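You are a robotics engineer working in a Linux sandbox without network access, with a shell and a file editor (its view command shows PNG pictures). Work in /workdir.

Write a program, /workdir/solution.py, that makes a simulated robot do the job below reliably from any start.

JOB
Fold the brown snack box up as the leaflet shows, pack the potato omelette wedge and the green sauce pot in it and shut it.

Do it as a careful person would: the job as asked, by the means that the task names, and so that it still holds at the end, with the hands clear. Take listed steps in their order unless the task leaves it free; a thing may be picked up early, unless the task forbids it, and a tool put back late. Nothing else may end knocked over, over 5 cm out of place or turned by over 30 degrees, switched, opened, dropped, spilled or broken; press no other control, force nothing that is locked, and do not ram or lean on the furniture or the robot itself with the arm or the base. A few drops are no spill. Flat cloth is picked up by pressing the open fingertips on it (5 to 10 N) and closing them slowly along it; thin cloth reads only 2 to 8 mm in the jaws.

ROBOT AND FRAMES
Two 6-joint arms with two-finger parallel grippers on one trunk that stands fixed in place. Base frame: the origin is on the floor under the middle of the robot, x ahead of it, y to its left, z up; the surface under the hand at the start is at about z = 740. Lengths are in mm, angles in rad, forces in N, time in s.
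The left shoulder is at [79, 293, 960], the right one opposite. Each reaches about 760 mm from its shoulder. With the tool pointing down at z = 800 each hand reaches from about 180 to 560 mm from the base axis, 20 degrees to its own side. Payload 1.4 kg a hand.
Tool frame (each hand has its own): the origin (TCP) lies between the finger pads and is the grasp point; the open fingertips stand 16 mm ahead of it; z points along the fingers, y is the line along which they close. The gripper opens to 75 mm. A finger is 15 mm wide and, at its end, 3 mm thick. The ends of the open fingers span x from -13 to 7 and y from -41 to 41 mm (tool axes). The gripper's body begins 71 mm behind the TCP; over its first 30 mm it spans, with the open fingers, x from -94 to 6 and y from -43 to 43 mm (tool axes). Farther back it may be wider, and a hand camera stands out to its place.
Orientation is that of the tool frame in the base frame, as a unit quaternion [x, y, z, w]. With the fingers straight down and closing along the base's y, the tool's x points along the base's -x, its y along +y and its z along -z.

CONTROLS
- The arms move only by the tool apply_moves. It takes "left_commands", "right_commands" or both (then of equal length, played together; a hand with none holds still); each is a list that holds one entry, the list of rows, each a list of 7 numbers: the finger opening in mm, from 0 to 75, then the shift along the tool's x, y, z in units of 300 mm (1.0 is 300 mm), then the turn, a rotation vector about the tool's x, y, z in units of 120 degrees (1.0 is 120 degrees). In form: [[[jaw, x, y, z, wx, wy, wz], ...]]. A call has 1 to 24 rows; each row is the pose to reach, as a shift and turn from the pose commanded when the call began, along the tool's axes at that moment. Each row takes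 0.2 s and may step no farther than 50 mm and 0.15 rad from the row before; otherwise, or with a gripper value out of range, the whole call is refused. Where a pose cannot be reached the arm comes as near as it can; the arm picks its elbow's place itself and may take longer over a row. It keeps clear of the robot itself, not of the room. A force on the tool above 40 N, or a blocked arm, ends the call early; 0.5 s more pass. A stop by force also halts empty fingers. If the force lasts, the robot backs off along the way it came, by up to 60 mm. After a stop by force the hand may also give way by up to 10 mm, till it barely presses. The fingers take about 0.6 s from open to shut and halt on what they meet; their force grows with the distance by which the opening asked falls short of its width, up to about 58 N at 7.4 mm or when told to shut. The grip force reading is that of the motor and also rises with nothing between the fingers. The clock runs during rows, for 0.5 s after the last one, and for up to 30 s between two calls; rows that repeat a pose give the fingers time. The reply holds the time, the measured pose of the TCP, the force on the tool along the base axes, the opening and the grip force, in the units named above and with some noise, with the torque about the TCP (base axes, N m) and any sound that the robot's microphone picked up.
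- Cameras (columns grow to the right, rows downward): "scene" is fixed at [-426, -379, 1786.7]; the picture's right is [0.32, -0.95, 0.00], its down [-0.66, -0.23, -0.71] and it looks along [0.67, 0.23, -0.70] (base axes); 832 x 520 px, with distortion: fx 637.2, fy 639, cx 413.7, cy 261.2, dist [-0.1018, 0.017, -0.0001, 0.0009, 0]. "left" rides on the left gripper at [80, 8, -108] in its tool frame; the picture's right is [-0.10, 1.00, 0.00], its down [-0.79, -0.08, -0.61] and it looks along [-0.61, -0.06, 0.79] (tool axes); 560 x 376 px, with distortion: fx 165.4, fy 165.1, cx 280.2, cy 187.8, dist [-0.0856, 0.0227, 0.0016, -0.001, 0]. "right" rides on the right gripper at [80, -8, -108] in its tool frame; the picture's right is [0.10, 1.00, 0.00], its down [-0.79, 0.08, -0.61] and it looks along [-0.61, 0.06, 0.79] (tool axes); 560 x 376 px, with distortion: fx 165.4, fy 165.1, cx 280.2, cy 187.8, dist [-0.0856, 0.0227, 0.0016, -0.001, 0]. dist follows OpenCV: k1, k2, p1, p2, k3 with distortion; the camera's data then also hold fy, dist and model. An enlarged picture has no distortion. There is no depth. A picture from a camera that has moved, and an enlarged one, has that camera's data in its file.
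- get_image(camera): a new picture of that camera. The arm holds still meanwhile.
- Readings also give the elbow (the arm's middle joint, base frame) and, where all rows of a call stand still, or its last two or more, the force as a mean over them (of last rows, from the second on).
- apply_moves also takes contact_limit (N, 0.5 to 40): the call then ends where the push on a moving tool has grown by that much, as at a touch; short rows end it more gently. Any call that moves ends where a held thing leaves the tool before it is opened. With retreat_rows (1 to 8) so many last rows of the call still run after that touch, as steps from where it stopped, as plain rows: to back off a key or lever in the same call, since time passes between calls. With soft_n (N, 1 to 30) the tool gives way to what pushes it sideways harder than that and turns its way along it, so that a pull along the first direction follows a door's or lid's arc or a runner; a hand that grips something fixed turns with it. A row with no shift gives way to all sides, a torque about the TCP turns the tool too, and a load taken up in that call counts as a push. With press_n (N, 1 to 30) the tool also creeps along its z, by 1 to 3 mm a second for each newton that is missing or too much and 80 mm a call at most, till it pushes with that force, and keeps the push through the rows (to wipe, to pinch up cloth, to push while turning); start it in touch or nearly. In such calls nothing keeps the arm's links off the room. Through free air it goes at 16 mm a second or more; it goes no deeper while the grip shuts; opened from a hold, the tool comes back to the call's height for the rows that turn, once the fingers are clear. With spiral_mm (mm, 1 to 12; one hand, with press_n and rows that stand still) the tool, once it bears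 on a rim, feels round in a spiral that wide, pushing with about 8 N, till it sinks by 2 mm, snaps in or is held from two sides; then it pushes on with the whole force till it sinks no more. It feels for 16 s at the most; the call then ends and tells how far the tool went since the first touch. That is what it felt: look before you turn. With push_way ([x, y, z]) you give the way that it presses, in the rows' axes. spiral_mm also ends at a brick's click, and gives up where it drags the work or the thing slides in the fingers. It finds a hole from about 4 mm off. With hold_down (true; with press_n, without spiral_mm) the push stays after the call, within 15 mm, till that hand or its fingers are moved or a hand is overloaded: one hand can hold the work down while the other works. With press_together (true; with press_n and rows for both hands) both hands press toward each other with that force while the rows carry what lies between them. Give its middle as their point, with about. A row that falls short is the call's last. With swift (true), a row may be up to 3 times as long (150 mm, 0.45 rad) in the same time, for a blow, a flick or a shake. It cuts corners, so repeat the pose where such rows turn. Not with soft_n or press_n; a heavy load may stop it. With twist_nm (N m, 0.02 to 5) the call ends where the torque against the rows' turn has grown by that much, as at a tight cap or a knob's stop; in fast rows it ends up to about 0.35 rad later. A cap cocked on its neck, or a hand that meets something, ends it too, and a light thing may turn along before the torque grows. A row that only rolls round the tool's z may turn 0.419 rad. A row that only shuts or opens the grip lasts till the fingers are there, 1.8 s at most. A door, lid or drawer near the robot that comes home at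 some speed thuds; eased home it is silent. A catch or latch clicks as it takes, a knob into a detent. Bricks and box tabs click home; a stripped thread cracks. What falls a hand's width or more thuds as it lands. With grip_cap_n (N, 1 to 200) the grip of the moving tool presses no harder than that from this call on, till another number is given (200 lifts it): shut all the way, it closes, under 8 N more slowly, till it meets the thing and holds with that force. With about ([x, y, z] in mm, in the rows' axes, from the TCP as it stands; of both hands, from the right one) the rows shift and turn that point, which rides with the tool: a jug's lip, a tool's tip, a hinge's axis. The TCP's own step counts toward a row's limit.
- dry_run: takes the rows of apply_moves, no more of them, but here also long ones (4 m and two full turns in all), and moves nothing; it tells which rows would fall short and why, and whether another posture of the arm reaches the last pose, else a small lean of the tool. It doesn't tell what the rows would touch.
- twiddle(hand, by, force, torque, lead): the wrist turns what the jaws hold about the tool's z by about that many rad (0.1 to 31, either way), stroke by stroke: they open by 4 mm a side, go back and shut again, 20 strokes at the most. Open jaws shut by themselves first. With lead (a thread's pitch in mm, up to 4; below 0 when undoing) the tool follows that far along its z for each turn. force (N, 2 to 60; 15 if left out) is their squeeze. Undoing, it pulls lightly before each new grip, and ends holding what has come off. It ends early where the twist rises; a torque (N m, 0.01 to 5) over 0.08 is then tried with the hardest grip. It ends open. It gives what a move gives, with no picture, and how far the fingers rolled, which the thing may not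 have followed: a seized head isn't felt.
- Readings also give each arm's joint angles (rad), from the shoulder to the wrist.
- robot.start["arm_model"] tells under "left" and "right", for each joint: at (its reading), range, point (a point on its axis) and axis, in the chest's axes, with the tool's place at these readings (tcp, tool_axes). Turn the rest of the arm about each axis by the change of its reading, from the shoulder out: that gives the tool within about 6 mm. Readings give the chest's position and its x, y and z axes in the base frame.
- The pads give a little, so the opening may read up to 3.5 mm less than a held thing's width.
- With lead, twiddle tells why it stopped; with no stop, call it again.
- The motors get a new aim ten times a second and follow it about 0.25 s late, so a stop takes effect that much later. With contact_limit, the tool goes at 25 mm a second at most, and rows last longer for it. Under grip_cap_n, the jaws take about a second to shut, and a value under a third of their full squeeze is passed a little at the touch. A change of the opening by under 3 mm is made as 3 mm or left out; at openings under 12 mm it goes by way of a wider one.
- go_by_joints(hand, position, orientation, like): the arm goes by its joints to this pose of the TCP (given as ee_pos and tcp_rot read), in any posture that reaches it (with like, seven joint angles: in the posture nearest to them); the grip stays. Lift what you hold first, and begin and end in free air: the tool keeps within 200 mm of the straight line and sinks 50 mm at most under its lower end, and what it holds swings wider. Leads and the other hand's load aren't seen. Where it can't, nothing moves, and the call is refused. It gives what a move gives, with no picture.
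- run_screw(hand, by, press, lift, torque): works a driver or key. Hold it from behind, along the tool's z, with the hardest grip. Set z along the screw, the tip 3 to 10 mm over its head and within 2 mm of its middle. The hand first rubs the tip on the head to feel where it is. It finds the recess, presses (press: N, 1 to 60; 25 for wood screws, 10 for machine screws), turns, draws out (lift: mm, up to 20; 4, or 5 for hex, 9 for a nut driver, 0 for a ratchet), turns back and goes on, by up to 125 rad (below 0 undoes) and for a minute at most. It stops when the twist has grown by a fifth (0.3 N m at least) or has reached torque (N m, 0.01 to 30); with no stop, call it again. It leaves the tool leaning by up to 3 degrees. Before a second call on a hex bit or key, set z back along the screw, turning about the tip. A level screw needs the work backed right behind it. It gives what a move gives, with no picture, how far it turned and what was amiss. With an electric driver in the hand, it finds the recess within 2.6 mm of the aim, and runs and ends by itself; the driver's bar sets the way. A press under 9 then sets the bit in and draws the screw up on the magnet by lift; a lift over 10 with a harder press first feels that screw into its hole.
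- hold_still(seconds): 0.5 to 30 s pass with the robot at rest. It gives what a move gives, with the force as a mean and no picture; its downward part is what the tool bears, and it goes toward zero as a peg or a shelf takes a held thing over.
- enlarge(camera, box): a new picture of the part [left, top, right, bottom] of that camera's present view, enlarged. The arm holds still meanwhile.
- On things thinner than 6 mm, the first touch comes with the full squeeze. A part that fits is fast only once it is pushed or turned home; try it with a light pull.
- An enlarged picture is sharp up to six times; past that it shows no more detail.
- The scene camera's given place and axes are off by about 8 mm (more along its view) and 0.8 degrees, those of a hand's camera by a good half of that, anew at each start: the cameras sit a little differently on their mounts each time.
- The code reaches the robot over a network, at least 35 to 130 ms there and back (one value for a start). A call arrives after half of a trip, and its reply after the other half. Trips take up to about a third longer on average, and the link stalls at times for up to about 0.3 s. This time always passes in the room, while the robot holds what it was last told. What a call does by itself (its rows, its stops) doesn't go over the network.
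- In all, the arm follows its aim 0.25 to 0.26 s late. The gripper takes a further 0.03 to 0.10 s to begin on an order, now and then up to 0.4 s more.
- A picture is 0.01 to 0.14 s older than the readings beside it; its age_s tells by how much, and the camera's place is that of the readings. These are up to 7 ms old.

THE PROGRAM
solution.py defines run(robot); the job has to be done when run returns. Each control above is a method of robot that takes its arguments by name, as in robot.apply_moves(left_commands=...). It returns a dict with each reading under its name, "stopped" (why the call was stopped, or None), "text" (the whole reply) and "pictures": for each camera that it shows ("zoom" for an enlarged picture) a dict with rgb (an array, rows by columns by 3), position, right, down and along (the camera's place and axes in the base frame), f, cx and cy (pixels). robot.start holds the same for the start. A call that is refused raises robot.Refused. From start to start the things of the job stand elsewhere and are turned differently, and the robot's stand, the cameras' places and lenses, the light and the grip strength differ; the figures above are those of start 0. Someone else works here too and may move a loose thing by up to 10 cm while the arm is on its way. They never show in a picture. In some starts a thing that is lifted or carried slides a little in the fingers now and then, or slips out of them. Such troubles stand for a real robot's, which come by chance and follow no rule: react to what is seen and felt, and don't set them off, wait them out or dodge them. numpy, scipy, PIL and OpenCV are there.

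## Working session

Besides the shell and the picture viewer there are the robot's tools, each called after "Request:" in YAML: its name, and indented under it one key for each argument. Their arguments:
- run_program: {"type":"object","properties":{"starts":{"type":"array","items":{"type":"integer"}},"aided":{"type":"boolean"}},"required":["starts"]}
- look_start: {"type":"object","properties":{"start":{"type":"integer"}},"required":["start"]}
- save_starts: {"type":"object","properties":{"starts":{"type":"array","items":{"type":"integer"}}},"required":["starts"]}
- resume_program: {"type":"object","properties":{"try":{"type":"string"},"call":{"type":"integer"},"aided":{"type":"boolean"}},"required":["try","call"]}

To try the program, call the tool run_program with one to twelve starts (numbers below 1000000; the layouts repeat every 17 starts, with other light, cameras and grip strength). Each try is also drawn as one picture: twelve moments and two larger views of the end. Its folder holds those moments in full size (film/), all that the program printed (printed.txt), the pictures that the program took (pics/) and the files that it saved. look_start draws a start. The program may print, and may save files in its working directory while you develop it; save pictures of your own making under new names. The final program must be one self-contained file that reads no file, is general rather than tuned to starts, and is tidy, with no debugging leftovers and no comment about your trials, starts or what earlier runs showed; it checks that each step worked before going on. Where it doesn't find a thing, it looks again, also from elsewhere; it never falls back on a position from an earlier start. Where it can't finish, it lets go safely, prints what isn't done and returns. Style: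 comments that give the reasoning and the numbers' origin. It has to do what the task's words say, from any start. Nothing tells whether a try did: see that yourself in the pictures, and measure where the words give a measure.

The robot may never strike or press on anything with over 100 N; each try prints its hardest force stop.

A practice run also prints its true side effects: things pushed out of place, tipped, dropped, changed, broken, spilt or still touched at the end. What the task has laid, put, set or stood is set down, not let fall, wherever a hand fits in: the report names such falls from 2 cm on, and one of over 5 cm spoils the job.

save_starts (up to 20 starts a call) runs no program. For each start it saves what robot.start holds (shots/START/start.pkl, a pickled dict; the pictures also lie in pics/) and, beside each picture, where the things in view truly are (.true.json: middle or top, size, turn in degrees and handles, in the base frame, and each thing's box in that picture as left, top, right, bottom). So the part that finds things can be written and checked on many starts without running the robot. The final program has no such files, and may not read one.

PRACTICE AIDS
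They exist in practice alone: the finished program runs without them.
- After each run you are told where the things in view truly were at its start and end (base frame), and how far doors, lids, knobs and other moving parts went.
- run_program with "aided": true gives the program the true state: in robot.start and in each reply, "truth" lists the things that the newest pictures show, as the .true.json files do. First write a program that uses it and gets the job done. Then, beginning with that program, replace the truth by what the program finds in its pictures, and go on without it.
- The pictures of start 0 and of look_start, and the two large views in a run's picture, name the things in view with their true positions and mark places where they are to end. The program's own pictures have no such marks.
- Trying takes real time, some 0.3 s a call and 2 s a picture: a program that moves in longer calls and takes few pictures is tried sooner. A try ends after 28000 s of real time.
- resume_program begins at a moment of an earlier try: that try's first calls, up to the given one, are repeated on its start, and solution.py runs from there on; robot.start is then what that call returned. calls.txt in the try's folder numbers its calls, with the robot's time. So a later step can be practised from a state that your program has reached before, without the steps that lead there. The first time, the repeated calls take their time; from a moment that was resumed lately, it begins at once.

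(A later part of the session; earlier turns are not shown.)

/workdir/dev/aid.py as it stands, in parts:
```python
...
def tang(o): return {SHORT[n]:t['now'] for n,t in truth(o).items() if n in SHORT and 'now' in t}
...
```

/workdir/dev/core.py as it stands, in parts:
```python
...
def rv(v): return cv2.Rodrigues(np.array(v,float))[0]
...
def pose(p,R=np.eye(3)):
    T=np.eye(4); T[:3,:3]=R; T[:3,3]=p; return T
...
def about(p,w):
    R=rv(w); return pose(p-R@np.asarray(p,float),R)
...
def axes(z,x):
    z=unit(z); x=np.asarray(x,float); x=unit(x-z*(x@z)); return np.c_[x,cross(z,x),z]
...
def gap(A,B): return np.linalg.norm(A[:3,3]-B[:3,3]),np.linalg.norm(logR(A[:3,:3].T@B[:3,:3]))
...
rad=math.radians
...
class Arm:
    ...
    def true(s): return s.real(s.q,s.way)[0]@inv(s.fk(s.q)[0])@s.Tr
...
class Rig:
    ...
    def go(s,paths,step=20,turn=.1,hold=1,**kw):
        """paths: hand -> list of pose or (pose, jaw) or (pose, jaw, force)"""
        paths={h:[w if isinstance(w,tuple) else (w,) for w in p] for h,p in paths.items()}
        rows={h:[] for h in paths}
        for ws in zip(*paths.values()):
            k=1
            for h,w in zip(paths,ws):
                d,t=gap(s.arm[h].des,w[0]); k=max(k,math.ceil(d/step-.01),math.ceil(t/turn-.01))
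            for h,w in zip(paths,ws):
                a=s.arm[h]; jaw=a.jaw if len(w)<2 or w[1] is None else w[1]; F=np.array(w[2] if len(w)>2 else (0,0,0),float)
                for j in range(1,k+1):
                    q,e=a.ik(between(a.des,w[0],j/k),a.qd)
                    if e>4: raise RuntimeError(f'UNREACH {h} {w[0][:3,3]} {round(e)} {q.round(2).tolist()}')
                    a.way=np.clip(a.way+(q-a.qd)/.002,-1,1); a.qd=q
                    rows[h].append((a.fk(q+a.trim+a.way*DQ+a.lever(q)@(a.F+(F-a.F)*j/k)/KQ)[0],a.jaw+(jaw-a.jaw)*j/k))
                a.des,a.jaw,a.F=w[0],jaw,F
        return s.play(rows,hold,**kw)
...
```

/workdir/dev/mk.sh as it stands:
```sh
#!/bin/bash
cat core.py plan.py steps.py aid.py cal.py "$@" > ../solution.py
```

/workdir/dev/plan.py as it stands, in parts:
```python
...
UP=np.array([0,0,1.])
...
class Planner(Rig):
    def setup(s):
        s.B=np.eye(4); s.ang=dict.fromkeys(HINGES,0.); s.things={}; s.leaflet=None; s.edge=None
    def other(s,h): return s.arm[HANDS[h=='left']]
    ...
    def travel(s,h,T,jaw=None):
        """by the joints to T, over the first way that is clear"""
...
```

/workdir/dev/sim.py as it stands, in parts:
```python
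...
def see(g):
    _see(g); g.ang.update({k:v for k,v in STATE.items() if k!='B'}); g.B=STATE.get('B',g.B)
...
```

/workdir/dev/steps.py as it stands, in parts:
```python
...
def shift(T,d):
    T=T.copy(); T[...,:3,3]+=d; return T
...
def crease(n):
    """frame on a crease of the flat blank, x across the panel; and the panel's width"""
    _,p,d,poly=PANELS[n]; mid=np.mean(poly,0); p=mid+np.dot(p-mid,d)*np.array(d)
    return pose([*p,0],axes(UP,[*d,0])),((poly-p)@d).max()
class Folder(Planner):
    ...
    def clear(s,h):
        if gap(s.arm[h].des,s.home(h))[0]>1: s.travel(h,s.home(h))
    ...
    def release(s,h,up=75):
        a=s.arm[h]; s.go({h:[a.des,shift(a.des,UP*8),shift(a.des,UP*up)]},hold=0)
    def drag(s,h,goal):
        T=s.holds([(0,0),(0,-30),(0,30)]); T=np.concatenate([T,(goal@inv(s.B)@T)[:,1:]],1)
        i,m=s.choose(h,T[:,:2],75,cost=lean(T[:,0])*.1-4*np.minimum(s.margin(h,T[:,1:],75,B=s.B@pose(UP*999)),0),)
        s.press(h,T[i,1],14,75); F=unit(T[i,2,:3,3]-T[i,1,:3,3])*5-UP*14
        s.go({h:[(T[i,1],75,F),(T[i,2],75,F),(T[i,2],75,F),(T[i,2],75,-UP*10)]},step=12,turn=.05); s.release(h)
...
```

Request:
run_program:
  starts: [16,8]
  aided: true

```text
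start 16: the program ran to its end; ended at 794 s after 237 calls; force stops 0; side effects: none; picture: runs/026_start16/film.png
truly, at the start (base frame, mm): brown snack box middle [454.0, -51.0, 741.0], turned 165.0 degrees; potato omelette wedge middle [543.0, 170.0, 752.0], turned -49.0 degrees; brown snack box inside top [454.0, -53.0, 742.0], turned 165.0 degrees; green sauce pot middle [644.0, 100.0, 752.0], turned -161.0 degrees; brown snack box lid flap middle [383.0, -310.0, 741.0], turned to 0.0 degrees (shut 90.0, open 0.0); leaflet middle [599.0, -357.0, 873.0], turned -139.0 degrees; brown snack box lid middle [406.0, -228.0, 741.0], turned to -0.0 degrees (shut 90.0, open 0.0); brown snack box back wall middle [429.0, -141.0, 741.0], turned to -0.0 degrees (shut 90.0, open 0.0)
truly, at the end (base frame, mm): brown snack box middle [331.0, -153.0, 741.0], turned 166.0 degrees; potato omelette wedge middle [543.0, 170.0, 752.0], turned -49.0 degrees; brown snack box inside top [331.0, -154.0, 742.0], turned 166.0 degrees; green sauce pot middle [644.0, 100.0, 752.0], turned -161.0 degrees; brown snack box left side wall middle [440.0, -180.0, 745.0], turned to 7.3 degrees (shut 90.0, open 0.0); brown snack box left ear middle [461.0, -93.0, 745.0], turned to 1.0 degrees (shut 90.0, open 0.0); brown snack box back wall middle [309.0, -244.0, 741.0], turned to 0.0 degrees (shut 90.0, open 0.0); brown snack box front wall middle [353.0, -62.0, 741.0], turned to 0.2 degrees (shut 90.0, open 0.0); brown snack box wall top middle [361.0, -30.0, 741.0], turned to -0.0 degrees (shut 90.0, open 0.0); brown snack box inner wall middle [369.0, 2.0, 741.0], turned to -0.0 degrees (shut 90.0, open 0.0); brown snack box lid middle [288.0, -331.0, 741.0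], turned to -0.0 degrees (shut 90.0, open 0.0); brown snack box right side wall middle [222.0, -126.0, 741.0], turned to 0.5 degrees (shut 90.0, open 0.0); brown snack box right ear middle [244.0, -40.0, 741.0], turned to 0.4 degrees (shut 90.0, open 0.0); leaflet middle [599.0, -357.0, 873.0], turned -139.0 degrees; brown snack box lid flap middle [268.0, -413.0, 741.0], turned to 0.0 degrees (shut 90.0, open 0.0)
truly, parts that move: brown snack box lid flap turns from 90 (shut) to 0 (open) degrees: 0 at the start, 0 to 0.1 on the way, 0 at the end; brown snack box lid turns from 90 (shut) to 0 (open) degrees: -0 at the start, -0.1 to -0 on the way, -0 at the end; brown snack box back wall turns from 90 (shut) to 0 (open) degrees: -0 at the start, -0 to 0.1 on the way, 0 at the end; brown snack box right ear turns from 90 (shut) to 0 (open) degrees: -0 at the start, -0 to 0.5 on the way, 0.4 at the end; brown snack box inner wall turns from 90 (shut) to 0 (open) degrees: -0 at the start, -0 to -0 on the way, -0 at the end; brown snack box wall top turns from 90 (shut) to 0 (open) degrees: -0 at the start, -0 to -0 on the way, -0 at the end; brown snack box front wall turns from 90 (shut) to 0 (open) degrees: -0 at the start, -0 to 0.3 on the way, 0.2 at the end; brown snack box right side wall turns from 90 (shut) to 0 (open) degrees: -0 at the start, -0 to 0.7 on the way, 0.5 at the end
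A 65>64OK r6/4.8 | 61>60OK r8/6.5 | 59>59OK r9/6.8 | 60>58OK r9/7.3 | 58>58OK r10/6.8 | 60>57OK r9/7.4
B 65>62OK r11/7.5 | 64>61OK r10/7.3 | 67>63OK r10/7.4 | 66>62OK r10/7.6 | 68>64OK r11/7.4 | 66>58OK r10/7.5
C 65>62OK r11/7.4 | 65>58OK r11/7.5 | 63>59OK r10/7.5 | 65>58OK r10/7.4 | 65>59OK r10/7.9 | 65>59OK r11/7.5
D 64>60OK r11/7.5 | 59>58OK r10/8.1 | 61>58OK r11/8.4 | 64>60OK r12/7.5 | 64>58OK r10/7.6 | 63>60OK r10/8.0
E 70>63OK r11/7.7 | 66>62OK r11/7.9 | 64>58OK r11/7.6 | 61>55OK r10/7.5 | 67>63OK r11/8.2 | 65>57OK r11/7.6
G 55>55OK r10/7.5 | 57>53OK r10/7.3 | 54>54OK r9/7.5 | 57>56OK r9/7.6 | 55>54OK r10/7.9 | 53>53OK r10/7.4
H 65>58OK r10/7.6 | 64>58OK r10/7.5 | 65>58OK r10/7.3 | 64>57OK r10/7.6 | 66>46-- r10/7.6 | 64>49-- r11/7.3

start 8: the program ran to its end; ended at 780 s after 236 calls; force stops 3, the hardest at 40 N; side effects: snack box left side is still touched; picture: runs/026_start8/film.png
truly, at the start (base frame, mm): brown snack box middle [432.0, -111.0, 741.0], turned 177.0 degrees; potato omelette wedge middle [556.0, 153.0, 752.0], turned -171.0 degrees; brown snack box inside top [432.0, -112.0, 742.0], turned 177.0 degrees; green sauce pot middle [393.0, 127.0, 752.0], turned 123.0 degrees; brown snack box right side wall middle [320.0, -105.0, 741.0], turned to -0.0 degrees (shut 90.0, open 0.0); brown snack box right ear middle [325.0, -16.0, 741.0], turned to -0.0 degrees (shut 90.0, open 0.0); brown snack box back wall middle [427.0, -204.0, 741.0], turned to -0.0 degrees (shut 90.0, open 0.0); raw quail middle [420.0, 678.0, 771.0], turned -87.0 degrees; brown snack box front wall middle [437.0, -18.0, 741.0], turned to -0.0 degrees (shut 90.0, open 0.0); brown snack box wall top middle [438.0, 16.0, 741.0], turned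 to -0.0 degrees (shut 90.0, open 0.0); brown snack box inner wall middle [440.0, 49.0, 741.0], turned to -0.0 degrees (shut 90.0, open 0.0); brown snack box lid middle [422.0, -293.0, 741.0], turned to -0.0 degrees (shut 90.0, open 0.0); brown snack box left side wall middle [544.0, -116.0, 741.0], turned to -0.0 degrees (shut 90.0, open 0.0); wooden spit handle middle [530.0, 670.0, 753.0], turned -90.0 degrees; brown snack box left ear middle [548.0, -27.0, 741.0], turned to -0.0 degrees (shut 90.0, open 0.0); brown snack box lid flap middle [418.0, -378.0, 741.0], turned to 0.0 degrees (shut 90.0, open 0.0)
truly, at the end (base frame, mm): brown snack box middle [255.0, -123.0, 745.0], turned 150.0 degrees; potato omelette wedge middle [556.0, 153.0, 752.0], turned -171.0 degrees; brown snack box inside top [255.0, -124.0, 746.0], turned 150.0 degrees; green sauce pot middle [393.0, 127.0, 752.0], turned 123.0 degrees; brown snack box left side wall middle [353.0, -179.0, 742.0], turned to 4.0 degrees (shut 90.0, open 0.0); brown snack box left ear middle [397.0, -101.0, 742.0], turned to 0.9 degrees (shut 90.0, open 0.0); brown snack box front wall middle [302.0, -42.0, 745.0], turned to 0.1 degrees (shut 90.0, open 0.0); brown snack box wall top middle [318.0, -13.0, 745.0], turned to -0.0 degrees (shut 90.0, open 0.0); brown snack box back wall middle [209.0, -204.0, 744.0], turned to -1.2 degrees (shut 90.0, open 0.0); brown snack box inner wall middle [335.0, 15.0, 745.0], turned to -0.0 degrees (shut 90.0, open 0.0); brown snack box lid middle [165.0, -282.0, 741.0], turned to -1.0 degrees (shut 90.0, open 0.0); brown snack box right side wall middle [158.0, -68.0, 750.0], turned to 0.4 degrees (shut 90.0, open 0.0); brown snack box right ear middle [203.0,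 9.0, 750.0], turned to 0.4 degrees (shut 90.0, open 0.0); brown snack box lid flap middle [122.0, -356.0, 738.0], turned to 0.0 degrees (shut 90.0, open 0.0)
truly, parts that move: brown snack box right side wall turns from 90 (shut) to 0 (open) degrees: -0 at the start, -0 to 0.8 on the way, 0.4 at the end; brown snack box right ear turns from 90 (shut) to 0 (open) degrees: -0 at the start, -0 to 0.7 on the way, 0.4 at the end; brown snack box back wall turns from 90 (shut) to 0 (open) degrees: -0 at the start, -1.2 to 0.3 on the way, -1.2 at the end; brown snack box front wall turns from 90 (shut) to 0 (open) degrees: -0 at the start, -0 to 0.3 on the way, 0.1 at the end; brown snack box wall top turns from 90 (shut) to 0 (open) degrees: -0 at the start, -0 to -0 on the way, -0 at the end; brown snack box inner wall turns from 90 (shut) to 0 (open) degrees: -0 at the start, -0 to -0 on the way, -0 at the end; brown snack box lid turns from 90 (shut) to 0 (open) degrees: -0 at the start, -1.2 to -0 on the way, -1 at the end; brown snack box left side wall turns from 90 (shut) to 0 (open) degrees: -0 at the start, -0 to 33.6 on the way, 4 at the end
A 61>60OK r5/4.6 | 58>58OK r7/6.2 | 58>57OK r8/7.1 | 57>57OK r9/7.4 | 59>59OK r10/7.1 | 57>57OK r10/6.9
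STOP stopped in row 12 (right hand): the force on the tool passed its limit at 40 N (the readings are from after the stop); the commanded pose is now the measured one []
B 64>61OK r10/7.5 | 64>61OK r11/7.6 | 61>61OK r11/8.7 | 65>61OK r12/7.4 | 65>61OK r11/8.2 | 65>60-- r11/6.9
C 66>64OK r12/8.8 | 63>58OK r12/7.7 | 65>64OK r11/7.6 | 66>61OK r11/7.7 | 66>64OK r11/8.1 | 65>64OK r12/8.9
D 65>58OK r12/7.8 | 61>58OK r11/8.6 | 64>60OK r12/7.9 | 61>54OK r11/7.6 | 61>58OK r11/8.2 | 64>60OK r11/7.7
STOP stopped in row 7 (right hand): the force on the tool passed its limit at 40 N (the readings are from after the stop); the commanded pose is now the measured one []
E 65>58OK r11/7.7 | 64>59OK r11/7.6 | 59>58OK r10/8.0 | 64>60OK r11/1.1 | 49>42-- r6/6.6 | 64>61OK r10/7.0
G 58>57OK r7/6.9 | 55>55OK r7/7.1 | 56>55OK r9/7.2 | 56>56OK r9/7.4 | 57>56OK r9/7.5 | 57>56OK r9/7.2
STOP stopped in row 8 (right hand): the force on the tool passed its limit at 40 N (the readings are from after the stop); the commanded pose is now the measured one []
H 66>60OK r10/7.4 | 64>60OK r11/7.5 | 67>63OK r11/8.2 | 66>60OK r11/8.1 | 67>58OK r11/7.9 | 55>55OK r8/4.0
```

```bash
cd /workdir/dev; cat > e13.py <<'E'
def run(robot):
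    g=setup(robot); goal=pose([395,-70,740],rv([0,0,rad(-20)])); F=17
    for h,n,flip in(('right','wall-',-1),('left','inner',1),('right','wall+',-1)):
      g.clear(g.other(h).name); a=g.arm[h]; C0,L=crease(n)
      for name,pre,tilt,cap in(('V1',0,2.5,7),('V2',1,1.8,7),('V3',1,3,7),('V4',0,3.7,7),('V5',0,2.5,11)):
        line=[]; first=True
        if gap(g.B,goal)[0]>14: g.drag(h,goal)
        for rep in range(4):
            see(g); C=g.B@C0; at=lambda t,x=L+3.5-37.5:C@pose([x,-20*(n=='wall+'),.8],rv([0,rad(t),0])@axes(-UP,[0,flip,0])); T=at(tilt)
            if first: g.travel(h,shift(T,UP*50),75); first=False
            if pre:
                P=at(3); g.go({h:[shift(P,UP*8),(shift(P,UP*4),75),(P,75),(P,75,-UP*4),(P,75,-UP*7),(P,75,-UP*7),(at(3,L+3.5-36),72,-UP*7),(at(3,L+3.5-34.5),69,-UP*7),(at(3,L+3.5-34.5),69,-UP*7)]+[(at(tilt,L+3.5-34.5),69,-UP*(7+(F-7)*k)) for k in(.3,.6,1)]}); T=at(tilt,L+3.5-34.5)
            else: g.go({h:[shift(T,UP*8),(shift(T,UP*4),75),(T,75),(T,75,-UP*F*.3),(T,75,-UP*F*.6),(T,75,-UP*F)]})
            a.jaw=44; g.go({h:[(T,44,-UP*F)]},hold=4,grip_cap_n=cap); w=a.opening
            T=shift(T,C[:3,0]*(C[:3,0]@(a.true()-T)[:3,3])); p=T[:3,3]-C[:3,0]*w/2
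            g.go({h:[(about(p,-C[:3,1]*rad(k))@T,44,-UP*F) for k in np.linspace(0,tilt+5.5,9)[1:]]},hold=2)
            k=tang(g.o).get(n,-1)+tang(g.o).get('top',0)*(n=='inner'); s=f"{w:.0f}>{a.opening:.0f}{'OK' if k>3 else '--'}{k:.0f}"
            T=a.des; a.jaw=min(a.opening+7,75); g.go({h:[(T,None,-UP*8),(T,None,-UP*3),T,shift(T,UP*6),shift(T,UP*30)]},grip_cap_n=200,hold=0)
            r=tang(g.o).get(n,0)+tang(g.o).get('top',0)*(n=='inner'); line.append(s+(f' r{r:.1f}' if r>.3 else ''))
        print(n,name,' | '.join(line))
      g.release(h,50)
E
sed -i "s/if e>4: raise/if e>25: raise/" core.py; ./mk.sh e13.py; python sim.py 16 | tail -1
```

```text
Traceback (most recent call last):
  File "/workdir/dev/sim.py", line 34, in <module>
    t=time.time(); r=Fake(int(sys.argv[1])); run(r); print('calls',r.n,'cpu',round(time.time()-t))
                                             ~~~^^^
  File "<string>", line 420, in run
  File "<string>", line 257, in travel
  File "<string>", line 91, in go
RuntimeError: UNREACH right [292.9 -32.9 790.8] 30 [0.78, 0.37, 2.1, 0.65, 1.58, 2.06]
```

```bash
cd /workdir; ls; ls dev; wc -l dev/*.py
```

```text
dev
pics
runs
shots
solution.py
start0
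view_all.py
aid.py
base.py
cal.py
calfit.pkl
core.py
e1.py
e10.py
e11.py
e12.py
e13.py
e14.py
e15.py
e2.py
e3.py
e4.py
e5.py
e6.py
e7.py
e8.py
e9.py
id1.py
lay.py
mk.sh
mont.py
plan.py
rect.py
sim.py
steps.py
t1.py
t10.py
t11.py
t12.py
t2.py
t3.py
t4.py
t5.py
t6.py
t7.py
t8.py
t9.py
topv.py
vis.py
    29 dev/aid.py
   117 dev/base.py
     1 dev/cal.py
   125 dev/core.py
    20 dev/e1.py
    16 dev/e10.py
     7 dev/e11.py
    30 dev/e12.py
    21 dev/e13.py
    13 dev/e14.py
    18 dev/e15.py
    34 dev/e2.py
    37 dev/e3.py
    26 dev/e4.py
    35 dev/e5.py
    44 dev/e6.py
    23 dev/e7.py
    27 dev/e8.py
    19 dev/e9.py
    22 dev/id1.py
    18 dev/lay.py
    10 dev/mont.py
   132 dev/plan.py
    15 dev/rect.py
    34 dev/sim.py
   123 dev/steps.py
     9 dev/t1.py
    12 dev/t10.py
    11 dev/t11.py
    21 dev/t12.py
    21 dev/t2.py
    31 dev/t3.py
     8 dev/t4.py
    35 dev/t5.py
    47 dev/t6.py
    51 dev/t7.py
    63 dev/t8.py
    11 dev/t9.py
    23 dev/topv.py
   131 dev/vis.py
  1470 total
```

```bash
cd /workdir/dev; cat core.py plan.py
```

```text
import math, pickle
import cv2
import numpy as np
np.set_printoptions(precision=1, suppress=True, linewidth=200)
HANDS=('left','right')
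TABLE=740.
def unit(v):
    v=np.asarray(v,float); return v/np.linalg.norm(v)
def cross(a,b): return np.array([a[1]*b[2]-a[2]*b[1],a[2]*b[0]-a[0]*b[2],a[0]*b[1]-a[1]*b[0]],float)
def rv(v): return cv2.Rodrigues(np.array(v,float))[0]
def logR(R):
    w=np.array([R[2,1]-R[1,2],R[0,2]-R[2,0],R[1,0]-R[0,1]])/2; s=np.linalg.norm(w); c=(np.trace(R)-1)/2
    if s<1e-4 and c<0: return cv2.Rodrigues(R)[0][:,0]
    return w*(math.atan2(s,c)/s if s>1e-9 else 1)
def pose(p,R=np.eye(3)):
    T=np.eye(4); T[:3,:3]=R; T[:3,3]=p; return T
def inv(T): return pose(-T[:3,:3].T@T[:3,3],T[:3,:3].T)
def app(T,X): return np.asarray(X,float)@T[:3,:3].T+T[:3,3]
def small(d): return pose(d[:3],rv(d[3:]))
def about(p,w):
    R=rv(w); return pose(p-R@np.asarray(p,float),R)
def square(R):
    U,_,V=np.linalg.svd(np.array(R,float)); return U@V
def axes(z,x):
    z=unit(z); x=np.asarray(x,float); x=unit(x-z*(x@z)); return np.c_[x,cross(z,x),z]
def between(A,B,t): return pose(A[:3,3]+(B[:3,3]-A[:3,3])*t,A[:3,:3]@rv(logR(A[:3,:3].T@B[:3,:3])*t))
def gap(A,B): return np.linalg.norm(A[:3,3]-B[:3,3]),np.linalg.norm(logR(A[:3,:3].T@B[:3,:3]))
def quat(q):
    q=unit(q); s=np.linalg.norm(q[:3]); return rv(q[:3]/max(s,1e-9)*2*math.atan2(s,q[3]))
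rad=math.radians
def sind(a): return math.sin(rad(a))
def cosd(a): return math.cos(rad(a))
J6=[0,1,3,4,5,6]
KQ=np.array([80,80,80,10,10,10.]); DQ=np.array([5,11,11,7,4,5.])/1000
FLEX=np.array([0,.52,.42,6,1.1,0])/1000; PLAY=np.array([2.6,.74,.15,.43,1,1])/1000; SAG=np.array([0,2.2,0,2.8,3.8,0])/1000
TIPZ=16.
class Arm:
    """poses are those of the fingertips' middle: tool axes, 16 mm ahead of the TCP"""
    def __init__(s,name,start):
        s.name=name; m=start['arm_model'][name]; up=np.array([0,0,960.])
        s.q0=np.array(m['at'])[J6]; s.P0=np.array(m['point'])[J6]+up; s.A0=np.array([unit(m['axis'][i]) for i in J6])
        s.lo,s.hi=np.array(m['range'])[J6].T; s.T0=pose(m['tcp']+up,square(m['tool_axes']).T)@pose([0,0,TIPZ])
        s.cal=np.zeros(18); s.way=np.zeros(6); s.read(start)
        p=start['pictures'][name]; s.mount=inv(s.Tr)@pose(p['position'],square([p['right'],p['down'],p['along']]).T)
        s.cmd=s.Tr; s.qd=s.q.copy(); s.des=s.true(); s.jaw=s.opening; s.F=np.zeros(3); s.trim=np.zeros(6); s.synced=False
    def read(s,o):
        n=s.name; s.q=np.array(o[n+'_joint angles'])[J6]; s.Tr=pose(o[n+'_ee_pos'],quat(o[n+'_tcp_rot']))@pose([0,0,TIPZ]); s.opening=o[n+'_opening']; s.force=np.array(o[n+'_ft_force']); s.grip=o[n+'_gripper_force']
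    def fk(s,q):
        R=np.eye(3); t=np.zeros(3); P=np.empty((6,3)); A=np.empty((6,3))
        for i in range(6):
            p=s.P0[i]; P[i]=R@p+t; A[i]=R@s.A0[i]; R=R@rv(s.A0[i]*(q[i]-s.q0[i])); t=P[i]-R@p
        return pose(t,R)@s.T0,P,A
    def weight(s,T,P,A):
        at=np.array([(P[1]+P[2])/2,(P[2]+P[3])/2,(P[3]+P[4])/2,P[5],app(T,[-35,0,-106])]); kg=np.array([1.47,.98,.47,.35,.6]); g=np.zeros(6)
        for i in range(1,6):
            r=kg[i-1:]@(at[i-1:]-P[i]); g[i]=.00981*(r[0]*A[i,1]-r[1]*A[i,0])
        return g
    def stand(s): return pose(s.cal[12:15])@about(s.P0[0],s.cal[15:18]+[0,-.015,0])
    def real(s,q,way):
        g=s.weight(*s.fk(q)); T,P,A=s.fk(q+s.cal[:6]+FLEX*g+SAG*np.tanh(g/.15)-PLAY*way)
        T[:3,3]-=1.7*unit(P[2]-P[1])+1.6*unit(P[3]-P[2])
        B=s.stand()
        return B@T,app(B,P),A@B[:3,:3].T
    def true(s): return s.real(s.q,s.way)[0]@inv(s.fk(s.q)[0])@s.Tr
    def ik(s,T,q,n=20):
        for _ in range(n):
            F,P,A=s.real(q,s.way); e=np.r_[T[:3,3]-F[:3,3],200*logR(T[:3,:3]@F[:3,:3].T)]
            if np.linalg.norm(e)<.03: break
            J=np.c_[np.cross(A,F[:3,3]-P),200*A].T; d=np.linalg.solve(J.T@J+25*np.eye(6),J.T@e)
            q=np.clip(q+d*min(1,.5/(abs(d).max()+1e-9)),s.lo,s.hi)
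        return q,np.linalg.norm(e)
    def lever(s,q):
        T,P,A=s.fk(q); return np.cross(A,T[:3,3]-P)/1000
class Rig:
    def __init__(s,robot,start=None):
        s.r=robot; s.o=robot.start; s.arm={h:Arm(h,start or robot.start) for h in HANDS}
        if start:
            for a in s.arm.values(): a.read(s.o); a.cmd=a.Tr; a.qd=a.q.copy(); a.jaw=a.opening
    def go(s,paths,step=20,turn=.1,hold=1,**kw):
        """paths: hand -> list of pose or (pose, jaw) or (pose, jaw, force)"""
        paths={h:[w if isinstance(w,tuple) else (w,) for w in p] for h,p in paths.items()}
        rows={h:[] for h in paths}
        for ws in zip(*paths.values()):
            k=1
            for h,w in zip(paths,ws):
                d,t=gap(s.arm[h].des,w[0]); k=max(k,math.ceil(d/step-.01),math.ceil(t/turn-.01))
            for h,w in zip(paths,ws):
                a=s.arm[h]; jaw=a.jaw if len(w)<2 or w[1] is None else w[1]; F=np.array(w[2] if len(w)>2 else (0,0,0),float)
                for j in range(1,k+1):
                    q,e=a.ik(between(a.des,w[0],j/k),a.qd)
                    if e>25: raise RuntimeError(f'UNREACH {h} {w[0][:3,3]} {round(e)} {q.round(2).tolist()}')
                    a.way=np.clip(a.way+(q-a.qd)/.002,-1,1); a.qd=q
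                    rows[h].append((a.fk(q+a.trim+a.way*DQ+a.lever(q)@(a.F+(F-a.F)*j/k)/KQ)[0],a.jaw+(jaw-a.jaw)*j/k))
                a.des,a.jaw,a.F=w[0],jaw,F
        return s.play(rows,hold,**kw)
    def play(s,rows,hold=0,**kw):
        out={h:[] for h in rows}; last={h:s.arm[h].cmd for h in rows}; back=pose([0,0,-TIPZ])
        for ws in zip(*rows.values()):
            k=1
            for h,(T,jaw) in zip(rows,ws):
                d,t=gap(last[h]@back,T@back); k=max(k,math.ceil(d/46),math.ceil(t/.14))
            for h,(T,jaw) in zip(rows,ws):
                out[h]+=[(between(last[h],T,(j+1)/k),jaw) for j in range(k)]; last[h]=T
        for h in out: out[h]+=[out[h][-1]]*hold
        n=len(out[h]); size=math.ceil(n/math.ceil(n/24))
        for i in range(0,n,size):
            args={}
            for h in out:
                a=s.arm[h]; D=[(inv(a.cmd@back)@T@back,jaw) for T,jaw in out[h][i:i+size]]
                args[h+'_commands']=[[[float(np.clip(jaw,0,75)),*map(float,d[:3,3]/300),*map(float,logR(d[:3,:3])/rad(120))] for d,jaw in D]]
                a.cmd=out[h][i:i+size][-1][0]
            s.o=s.r.apply_moves(**args,**kw)
            for a in s.arm.values(): a.read(s.o)
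            if s.o['stopped'] or 'out of reach' in s.o['text']:
                print('STOP',s.o['stopped'],[l for l in s.o['text'].split('\n') if 'out of reach' in l])
                for h in out: a=s.arm[h]; a.cmd=a.Tr; a.qd=a.q.copy(); a.des=a.true(); a.F=np.zeros(3); a.synced=False
                return False
        return True
    def sync(s,h):
        """rows are relative to the commanded pose, which is not reported; go_by_joints sets it to a known one"""
        a=s.arm[h]; T=a.cmd@pose([0,0,-TIPZ]); w=logR(T[:3,:3]); t=np.linalg.norm(w)
        try: s.o=s.r.go_by_joints(hand=h,position=T[:3,3].tolist(),orientation=[*(w/t*math.sin(t/2)).tolist(),math.cos(t/2)],like=np.insert(a.q,2,0).tolist())
        except s.r.Refused as e: print('REFUSED',e); return
        for b in s.arm.values(): b.read(s.o)
        a.synced=True
CARD=1.6
def _sym(*half): return [(x,y) for x,y in half]+[(-x,y) for x,y in half[::-1]]
def _side(s):
    wall=[(s*81,-59.6),(s*142.6,-59.6),(s*142.6,59.6),(s*81,59.6)]
    ear=[(s*82.5,59.6),(s*141.2,59.6),(s*141.2,99.5),(s*131.5,118.8),(s*82.5,118.8)]
    return wall[::s],ear[::s]
PANELS={
 'floor':(None,None,None,_sym((81,-62),(81,62))),
 'wall+':('floor',(81,0),(1,0),_side(1)[0]), 'wall-':('floor',(-81,0),(-1,0),_side(-1)[0]),
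 'ear+':('wall+',(0,59.6),(0,1),_side(1)[1]), 'ear-':('wall-',(0,59.6),(0,1),_side(-1)[1]),
 'front':('floor',(0,62),(0,1),_sym((82,62),(82,124))),
 'top':('front',(0,124),(0,1),_sym((78.7,124),(78.7,129))),
 'inner':('top',(0,129),(0,1),_sym((78.5,129),(75.5,188.2))),
 'back':('floor',(0,-62),(0,-1),_sym((80.6,-124),(80.6,-62))),
 'lid':('back',(0,-124),(0,-1),_sym((77.2,-241),(77.2,-124))),
 'flap':('lid',(0,-241),(0,-1),_sym((61.4,-294.6),(73.1,-241))),
}
NAMES=list(PANELS); HINGES=NAMES[1:]
BOUNDS={n:(np.min(p[3],0),np.max(p[3],0)) for n,p in PANELS.items()}
UP=np.array([0,0,1.])
def frames(ang):
    M={'floor':np.eye(4)}
    for n in HINGES:
        par,p,d,_=PANELS[n]; M[n]=M[par]@about([*p,CARD/2],cross([*d,0],UP)*rad(ang.get(n,0)))
    return M
def to_panel(n,T,X):
    c=app(inv(T),X); lo,hi=BOUNDS[n]; d=np.maximum(np.maximum(lo-c[...,:2],c[...,:2]-hi),0)
    return np.sqrt((d*d).sum(-1)+(c[...,2]-CARD/2)**2)-CARD/2
def _hand():
    P=[]
    for z,t,x0,n in((-2,2.4,-6,3),(-8,3.2,-11,3),(-15,4.2,-18,3),(-23,5.6,-25,4),(-32,7.5,-33,4),(-43,11.5,-43,4),(-56,17,-58,4),(-74,23,-92,5)):
        P+=[(x,s*t/2,z,t/2,s/2) for s in(1,-1) for x in np.linspace(x0+t/2,6-t/2,n)]
    P+=[(x,y,-97,14,0) for x in(-82,-44,-6) for y in(-32,0,32)]+[(-44,0,z,31,0) for z in(-125,-155,-190)]
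    P+=[(x,0,-138,7,0) for x in(5,25,45,65)]+[(90,0,-136,26,0)]
    return np.array(P)
HAND=_hand(); FINGER=HAND[:,4]!=0; ENDS=HAND[:,2]>-20
def hand_points(T,jaw):
    X=HAND[:,:3]+np.multiply.outer(np.asarray(jaw,float),HAND[:,4])[...,None]*[0,1,0]
    return X@np.swapaxes(T[...,:3,:3],-1,-2)+T[...,None,:3,3]
RADII=np.r_[HAND[:,3],32,32,36,36,[36]*5,[38]*4]
def solve(a,T):
    """closed-form joints for true poses, how far each is from a limit (mm), and the arm's spheres"""
    s=1 if a.name=='right' else -1; T=inv(a.stand())@T; x,z=T[...,:3,0],T[...,:3,2]
    W=T[...,:3,3]-44*x-182.3*z; d=W-[*a.P0[0][:2],960]; az=np.arctan2(d[...,1],d[...,0])
    out=np.stack([np.cos(az),np.sin(az),0*az],-1); side=np.stack([-np.sin(az),np.cos(az),0*az],-1); dot=lambda u,v:(u*v).sum(-1)
    e=-np.arcsin(np.clip(dot(z,side),-1,1)); f=np.arctan2(dot(z,out),z[...,2])%(2*np.pi); sf,cf=np.sin(f),np.cos(f)
    ex=cf[...,None]*out-sf[...,None]*UP; roll=np.arctan2(dot(x,np.cross(z,ex)),dot(x,ex))
    r=dot(d,out)-20-74*sf; h=d[...,2]-74*cf; L=np.hypot(r,h); u,v=262.3,250.6
    bend=np.arccos(np.clip((L*L-u*u-v*v)/(2*u*v),-1,1)); q2=np.arctan2(r,h)-np.arctan2(v*np.sin(bend),u+v*np.cos(bend)); q3=bend+.24
    q=np.stack([s*az,q2,q3,f-q2-q3,np.pi/2+s*e,s*roll],-1)-a.cal[:6]
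    slack=np.minimum(u+v-6-L,(np.minimum(q-a.lo,a.hi-q).min(-1)-.05)*200)
    at=lambda r,h:np.array([*a.P0[0][:2],960])+out*(20+r)[...,None]+UP*h[...,None]
    S,E,K=at(0*r,0*r),at(u*np.sin(q2),u*np.cos(q2)),at(r,h)
    P=[W+55*ex,W+80*ex,K,K+30*ex]+[E+(K-E)*t for t in(0,.2,.4,.6,.8)]+[S+(E-S)*t for t in(.2,.4,.6,.8)]
    return q,slack,app(a.stand(),np.stack(P,-2))
def spheres(a,T,jaw):
    q,slack,P=solve(a,T); return q,slack,np.concatenate([hand_points(T,jaw*np.ones(T.shape[:-2])),P],-2)
def grid(leans=(0,15,28,40,50),turns=12,rolls=12):
    """tool orientations: lean from straight down, its direction, and the roll"""
    return np.array([rv(rad(l)*np.array([math.sin(b),-math.cos(b),0]))@axes(-UP,[math.cos(r),math.sin(r),0]) for l in leans for b in np.arange(turns if l else 1)*2*np.pi/turns for r in np.arange(rolls)*2*np.pi/rolls])
def poses(P,R):
    P=np.asarray(P,float); T=np.zeros(np.broadcast_shapes(P.shape[:-1],R.shape[:-2])+(4,4)); T[...,:3,:3]=R; T[...,:3,3]=P; T[...,3,3]=1; return T
BIG=np.flatnonzero((RADII>5)|(np.arange(len(RADII))<6))
BULK=RADII.copy(); BULK[len(HAND)-8:len(HAND)-5]=62; BULK[len(HAND):len(HAND)+4]=48,48,68,40
def apart(X,Y):
    """room between two arms' spheres"""
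    X,Y,r=X[...,BIG,:],Y[...,BIG,:],BULK[BIG]
    d2=(X*X).sum(-1)[...,:,None]+(Y*Y).sum(-1)[...,None,:]-2*X@np.swapaxes(Y,-1,-2)
    return (np.sqrt(np.maximum(d2,0))-r[:,None]-r).min((-1,-2))-12
def trunk(T):
    P=np.array([[0,0,-16],[-44,0,-90],[-44,0,-182]])@np.swapaxes(T[...,:3,:3],-1,-2)+T[...,None,:3,3]
    return (P[...,0]-[206,246,240]+np.maximum(P[...,2]-950,0)).min(-1)
class Stuck(Exception): pass
class Planner(Rig):
    def setup(s):
        s.B=np.eye(4); s.ang=dict.fromkeys(HINGES,0.); s.things={}; s.leaflet=None; s.edge=None
    def other(s,h): return s.arm[HANDS[h=='left']]
    def room(s,X,r,B=None):
        """clearance of spheres from the robot's stand and the leaflet"""
        d=abs(X-[5,0,880])-[105,440,25]; c=np.linalg.norm(np.maximum(d,0),axis=-1)+np.minimum(d.max(-1),0)
        c=np.minimum(c,np.hypot(X[...,0],X[...,1])-60)
        if s.leaflet is not None:
            x,y,z=np.moveaxis(app(inv(s.leaflet),X),-1,0)
            d=np.maximum(np.maximum(.452*z-.892*y,.976*(y-193)+.217*z),z-265); w=abs(x)-210
            c=np.minimum(c,np.hypot(np.maximum(d,0),np.maximum(w,0))+np.minimum(np.maximum(d,w),0))
        return c-r
    def margin(s,h,T,jaw,angs=None,touch=(),rival=True,B=None,parts=False):
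        """for paths T (choice, step): the least room to spare, in mm"""
        a=s.arm[h]; B=s.B if B is None else B; q,slack,X=spheres(a,T,jaw); n=len(HAND); r=RADII
        jump=abs(np.diff(q,axis=1)).max((1,2),initial=0)
        M={'reach':np.where(jump>2.5,-99,slack.min(1)),'table':(X[...,2]-r-TABLE)[...,np.r_[~ENDS,[True]*(len(r)-n)]].min((1,2))+2}
        ok=np.flatnonzero(np.minimum(M['reach'],M['table'])>-30); X=X[ok]
        def put(k,v): M[k]=np.minimum(M.get(k,99),np.full(len(T),99.)); M[k][ok]=np.minimum(M[k][ok],v)
        if len(ok):
            put('room',s.room(X[:,:,:-4],r[:-4]).min((1,2))-8); put('trunk',trunk(T[ok]).min(1))
            for k,(p,size) in s.things.items():
                if k not in touch:
                    d=X-p; put(k,(np.hypot(np.maximum(np.hypot(d[...,0],d[...,1])-size,0),np.maximum(d[...,2]-13,0))-r).min((1,2))-4)
            for i in range(T.shape[1]):
                ang=s.ang if angs is None else {**s.ang,**angs[i]}; F=frames(ang)
                for k in HINGES:
                    if F[k][2,2]>.97 and abs(F[k][2,3])<30: continue
                    use=np.r_[~FINGER,[True]*(len(r)-n)] if k in touch else slice(None)
                    put('box',(to_panel(k,B@F[k],X[:,i][:,use])-r[use]).min(1)-1)
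            if rival is not None:
                b=s.other(h)
                put('rival',apart(X,spheres(b,b.des,b.jaw)[2]).min(1))
        return M if parts else np.min(list(M.values()),0)
    def choose(s,h,T,jaw,cost=0,enough=15,what='',**kw):
        """index of the best of the paths T, and its margin"""
        M=s.margin(h,T,jaw,parts=True,**kw); m=np.min(list(M.values()),0)
        i=int(np.argmax(np.minimum(m,enough)+.02*np.minimum(m,60)+4*np.minimum(m,0)-cost))
        if what: print(what,h,'z',(s.B[:3,:3].T@T[i,-1,:3,2]).round(2).tolist(),'x',(s.B[:3,:3].T@T[i,-1,:3,0]).round(2).tolist(),{k:round(v[i]) for k,v in M.items()})
        return i,m[i]
    def home(s,h):
        y=1 if h=='left' else -1
        return pose([300,y*270,1030],axes([.15,0,-1],[-1,0,0]))
    def travel(s,h,T,jaw=None):
        """by the joints to T, over the first way that is clear"""
        a=s.arm[h]; jaw=a.jaw if jaw is None else jaw; lift=lambda T,z:pose([0,0,max(z-T[2,3],0)])@T; best=None
        back=lambda T,z:pose([*(a.P0[0]-T[:3,3])[:2]*.18,0])@lift(T,z); H=s.home(h)
        for via in ([],[lift(a.des,860),lift(T,860)],[lift(a.des,930),lift(T,930)],[back(a.des,900),back(T,900)],[back(a.des,980),back(T,980)],[H],[lift(a.des,900),H,lift(T,900)],[back(a.des,950),H,back(T,950)]):
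            K=np.array([a.des,*via,T]); q,slack,_=solve(a,K); q=np.clip(q,a.lo+.03,a.hi-.03); q[:,2]=np.maximum(q[:,2],.5); W=[]
            for q0,q1 in zip(q,q[1:]):
                k=math.ceil(abs((q1-q0)*[1.6,1.6,1.2,1,1,1]).max()/.12+1e-6); W+=[a.real(q0+(q1-q0)*j/k,a.way)[0] for j in range(1,k+1)]
            W=np.array(W[:-1]+[T])
            M=s.margin(h,W[None],max(jaw,a.jaw),parts=True); M.pop('reach'); m=min(min(v[0] for v in M.values()),W[:,2,3].min()-min(a.des[2,3],T[2,3])+25)
            if best is None or m>best[0]+3: best=m,W,M
            if m>12: break
        if best[0]<0: print('TIGHT travel',h,{k:round(v[0]) for k,v in best[2].items()})
        if not a.synced: s.sync(h)
        return s.go({h:[(W,jaw) for W in best[1]]},step=60,turn=.2,hold=0)
```

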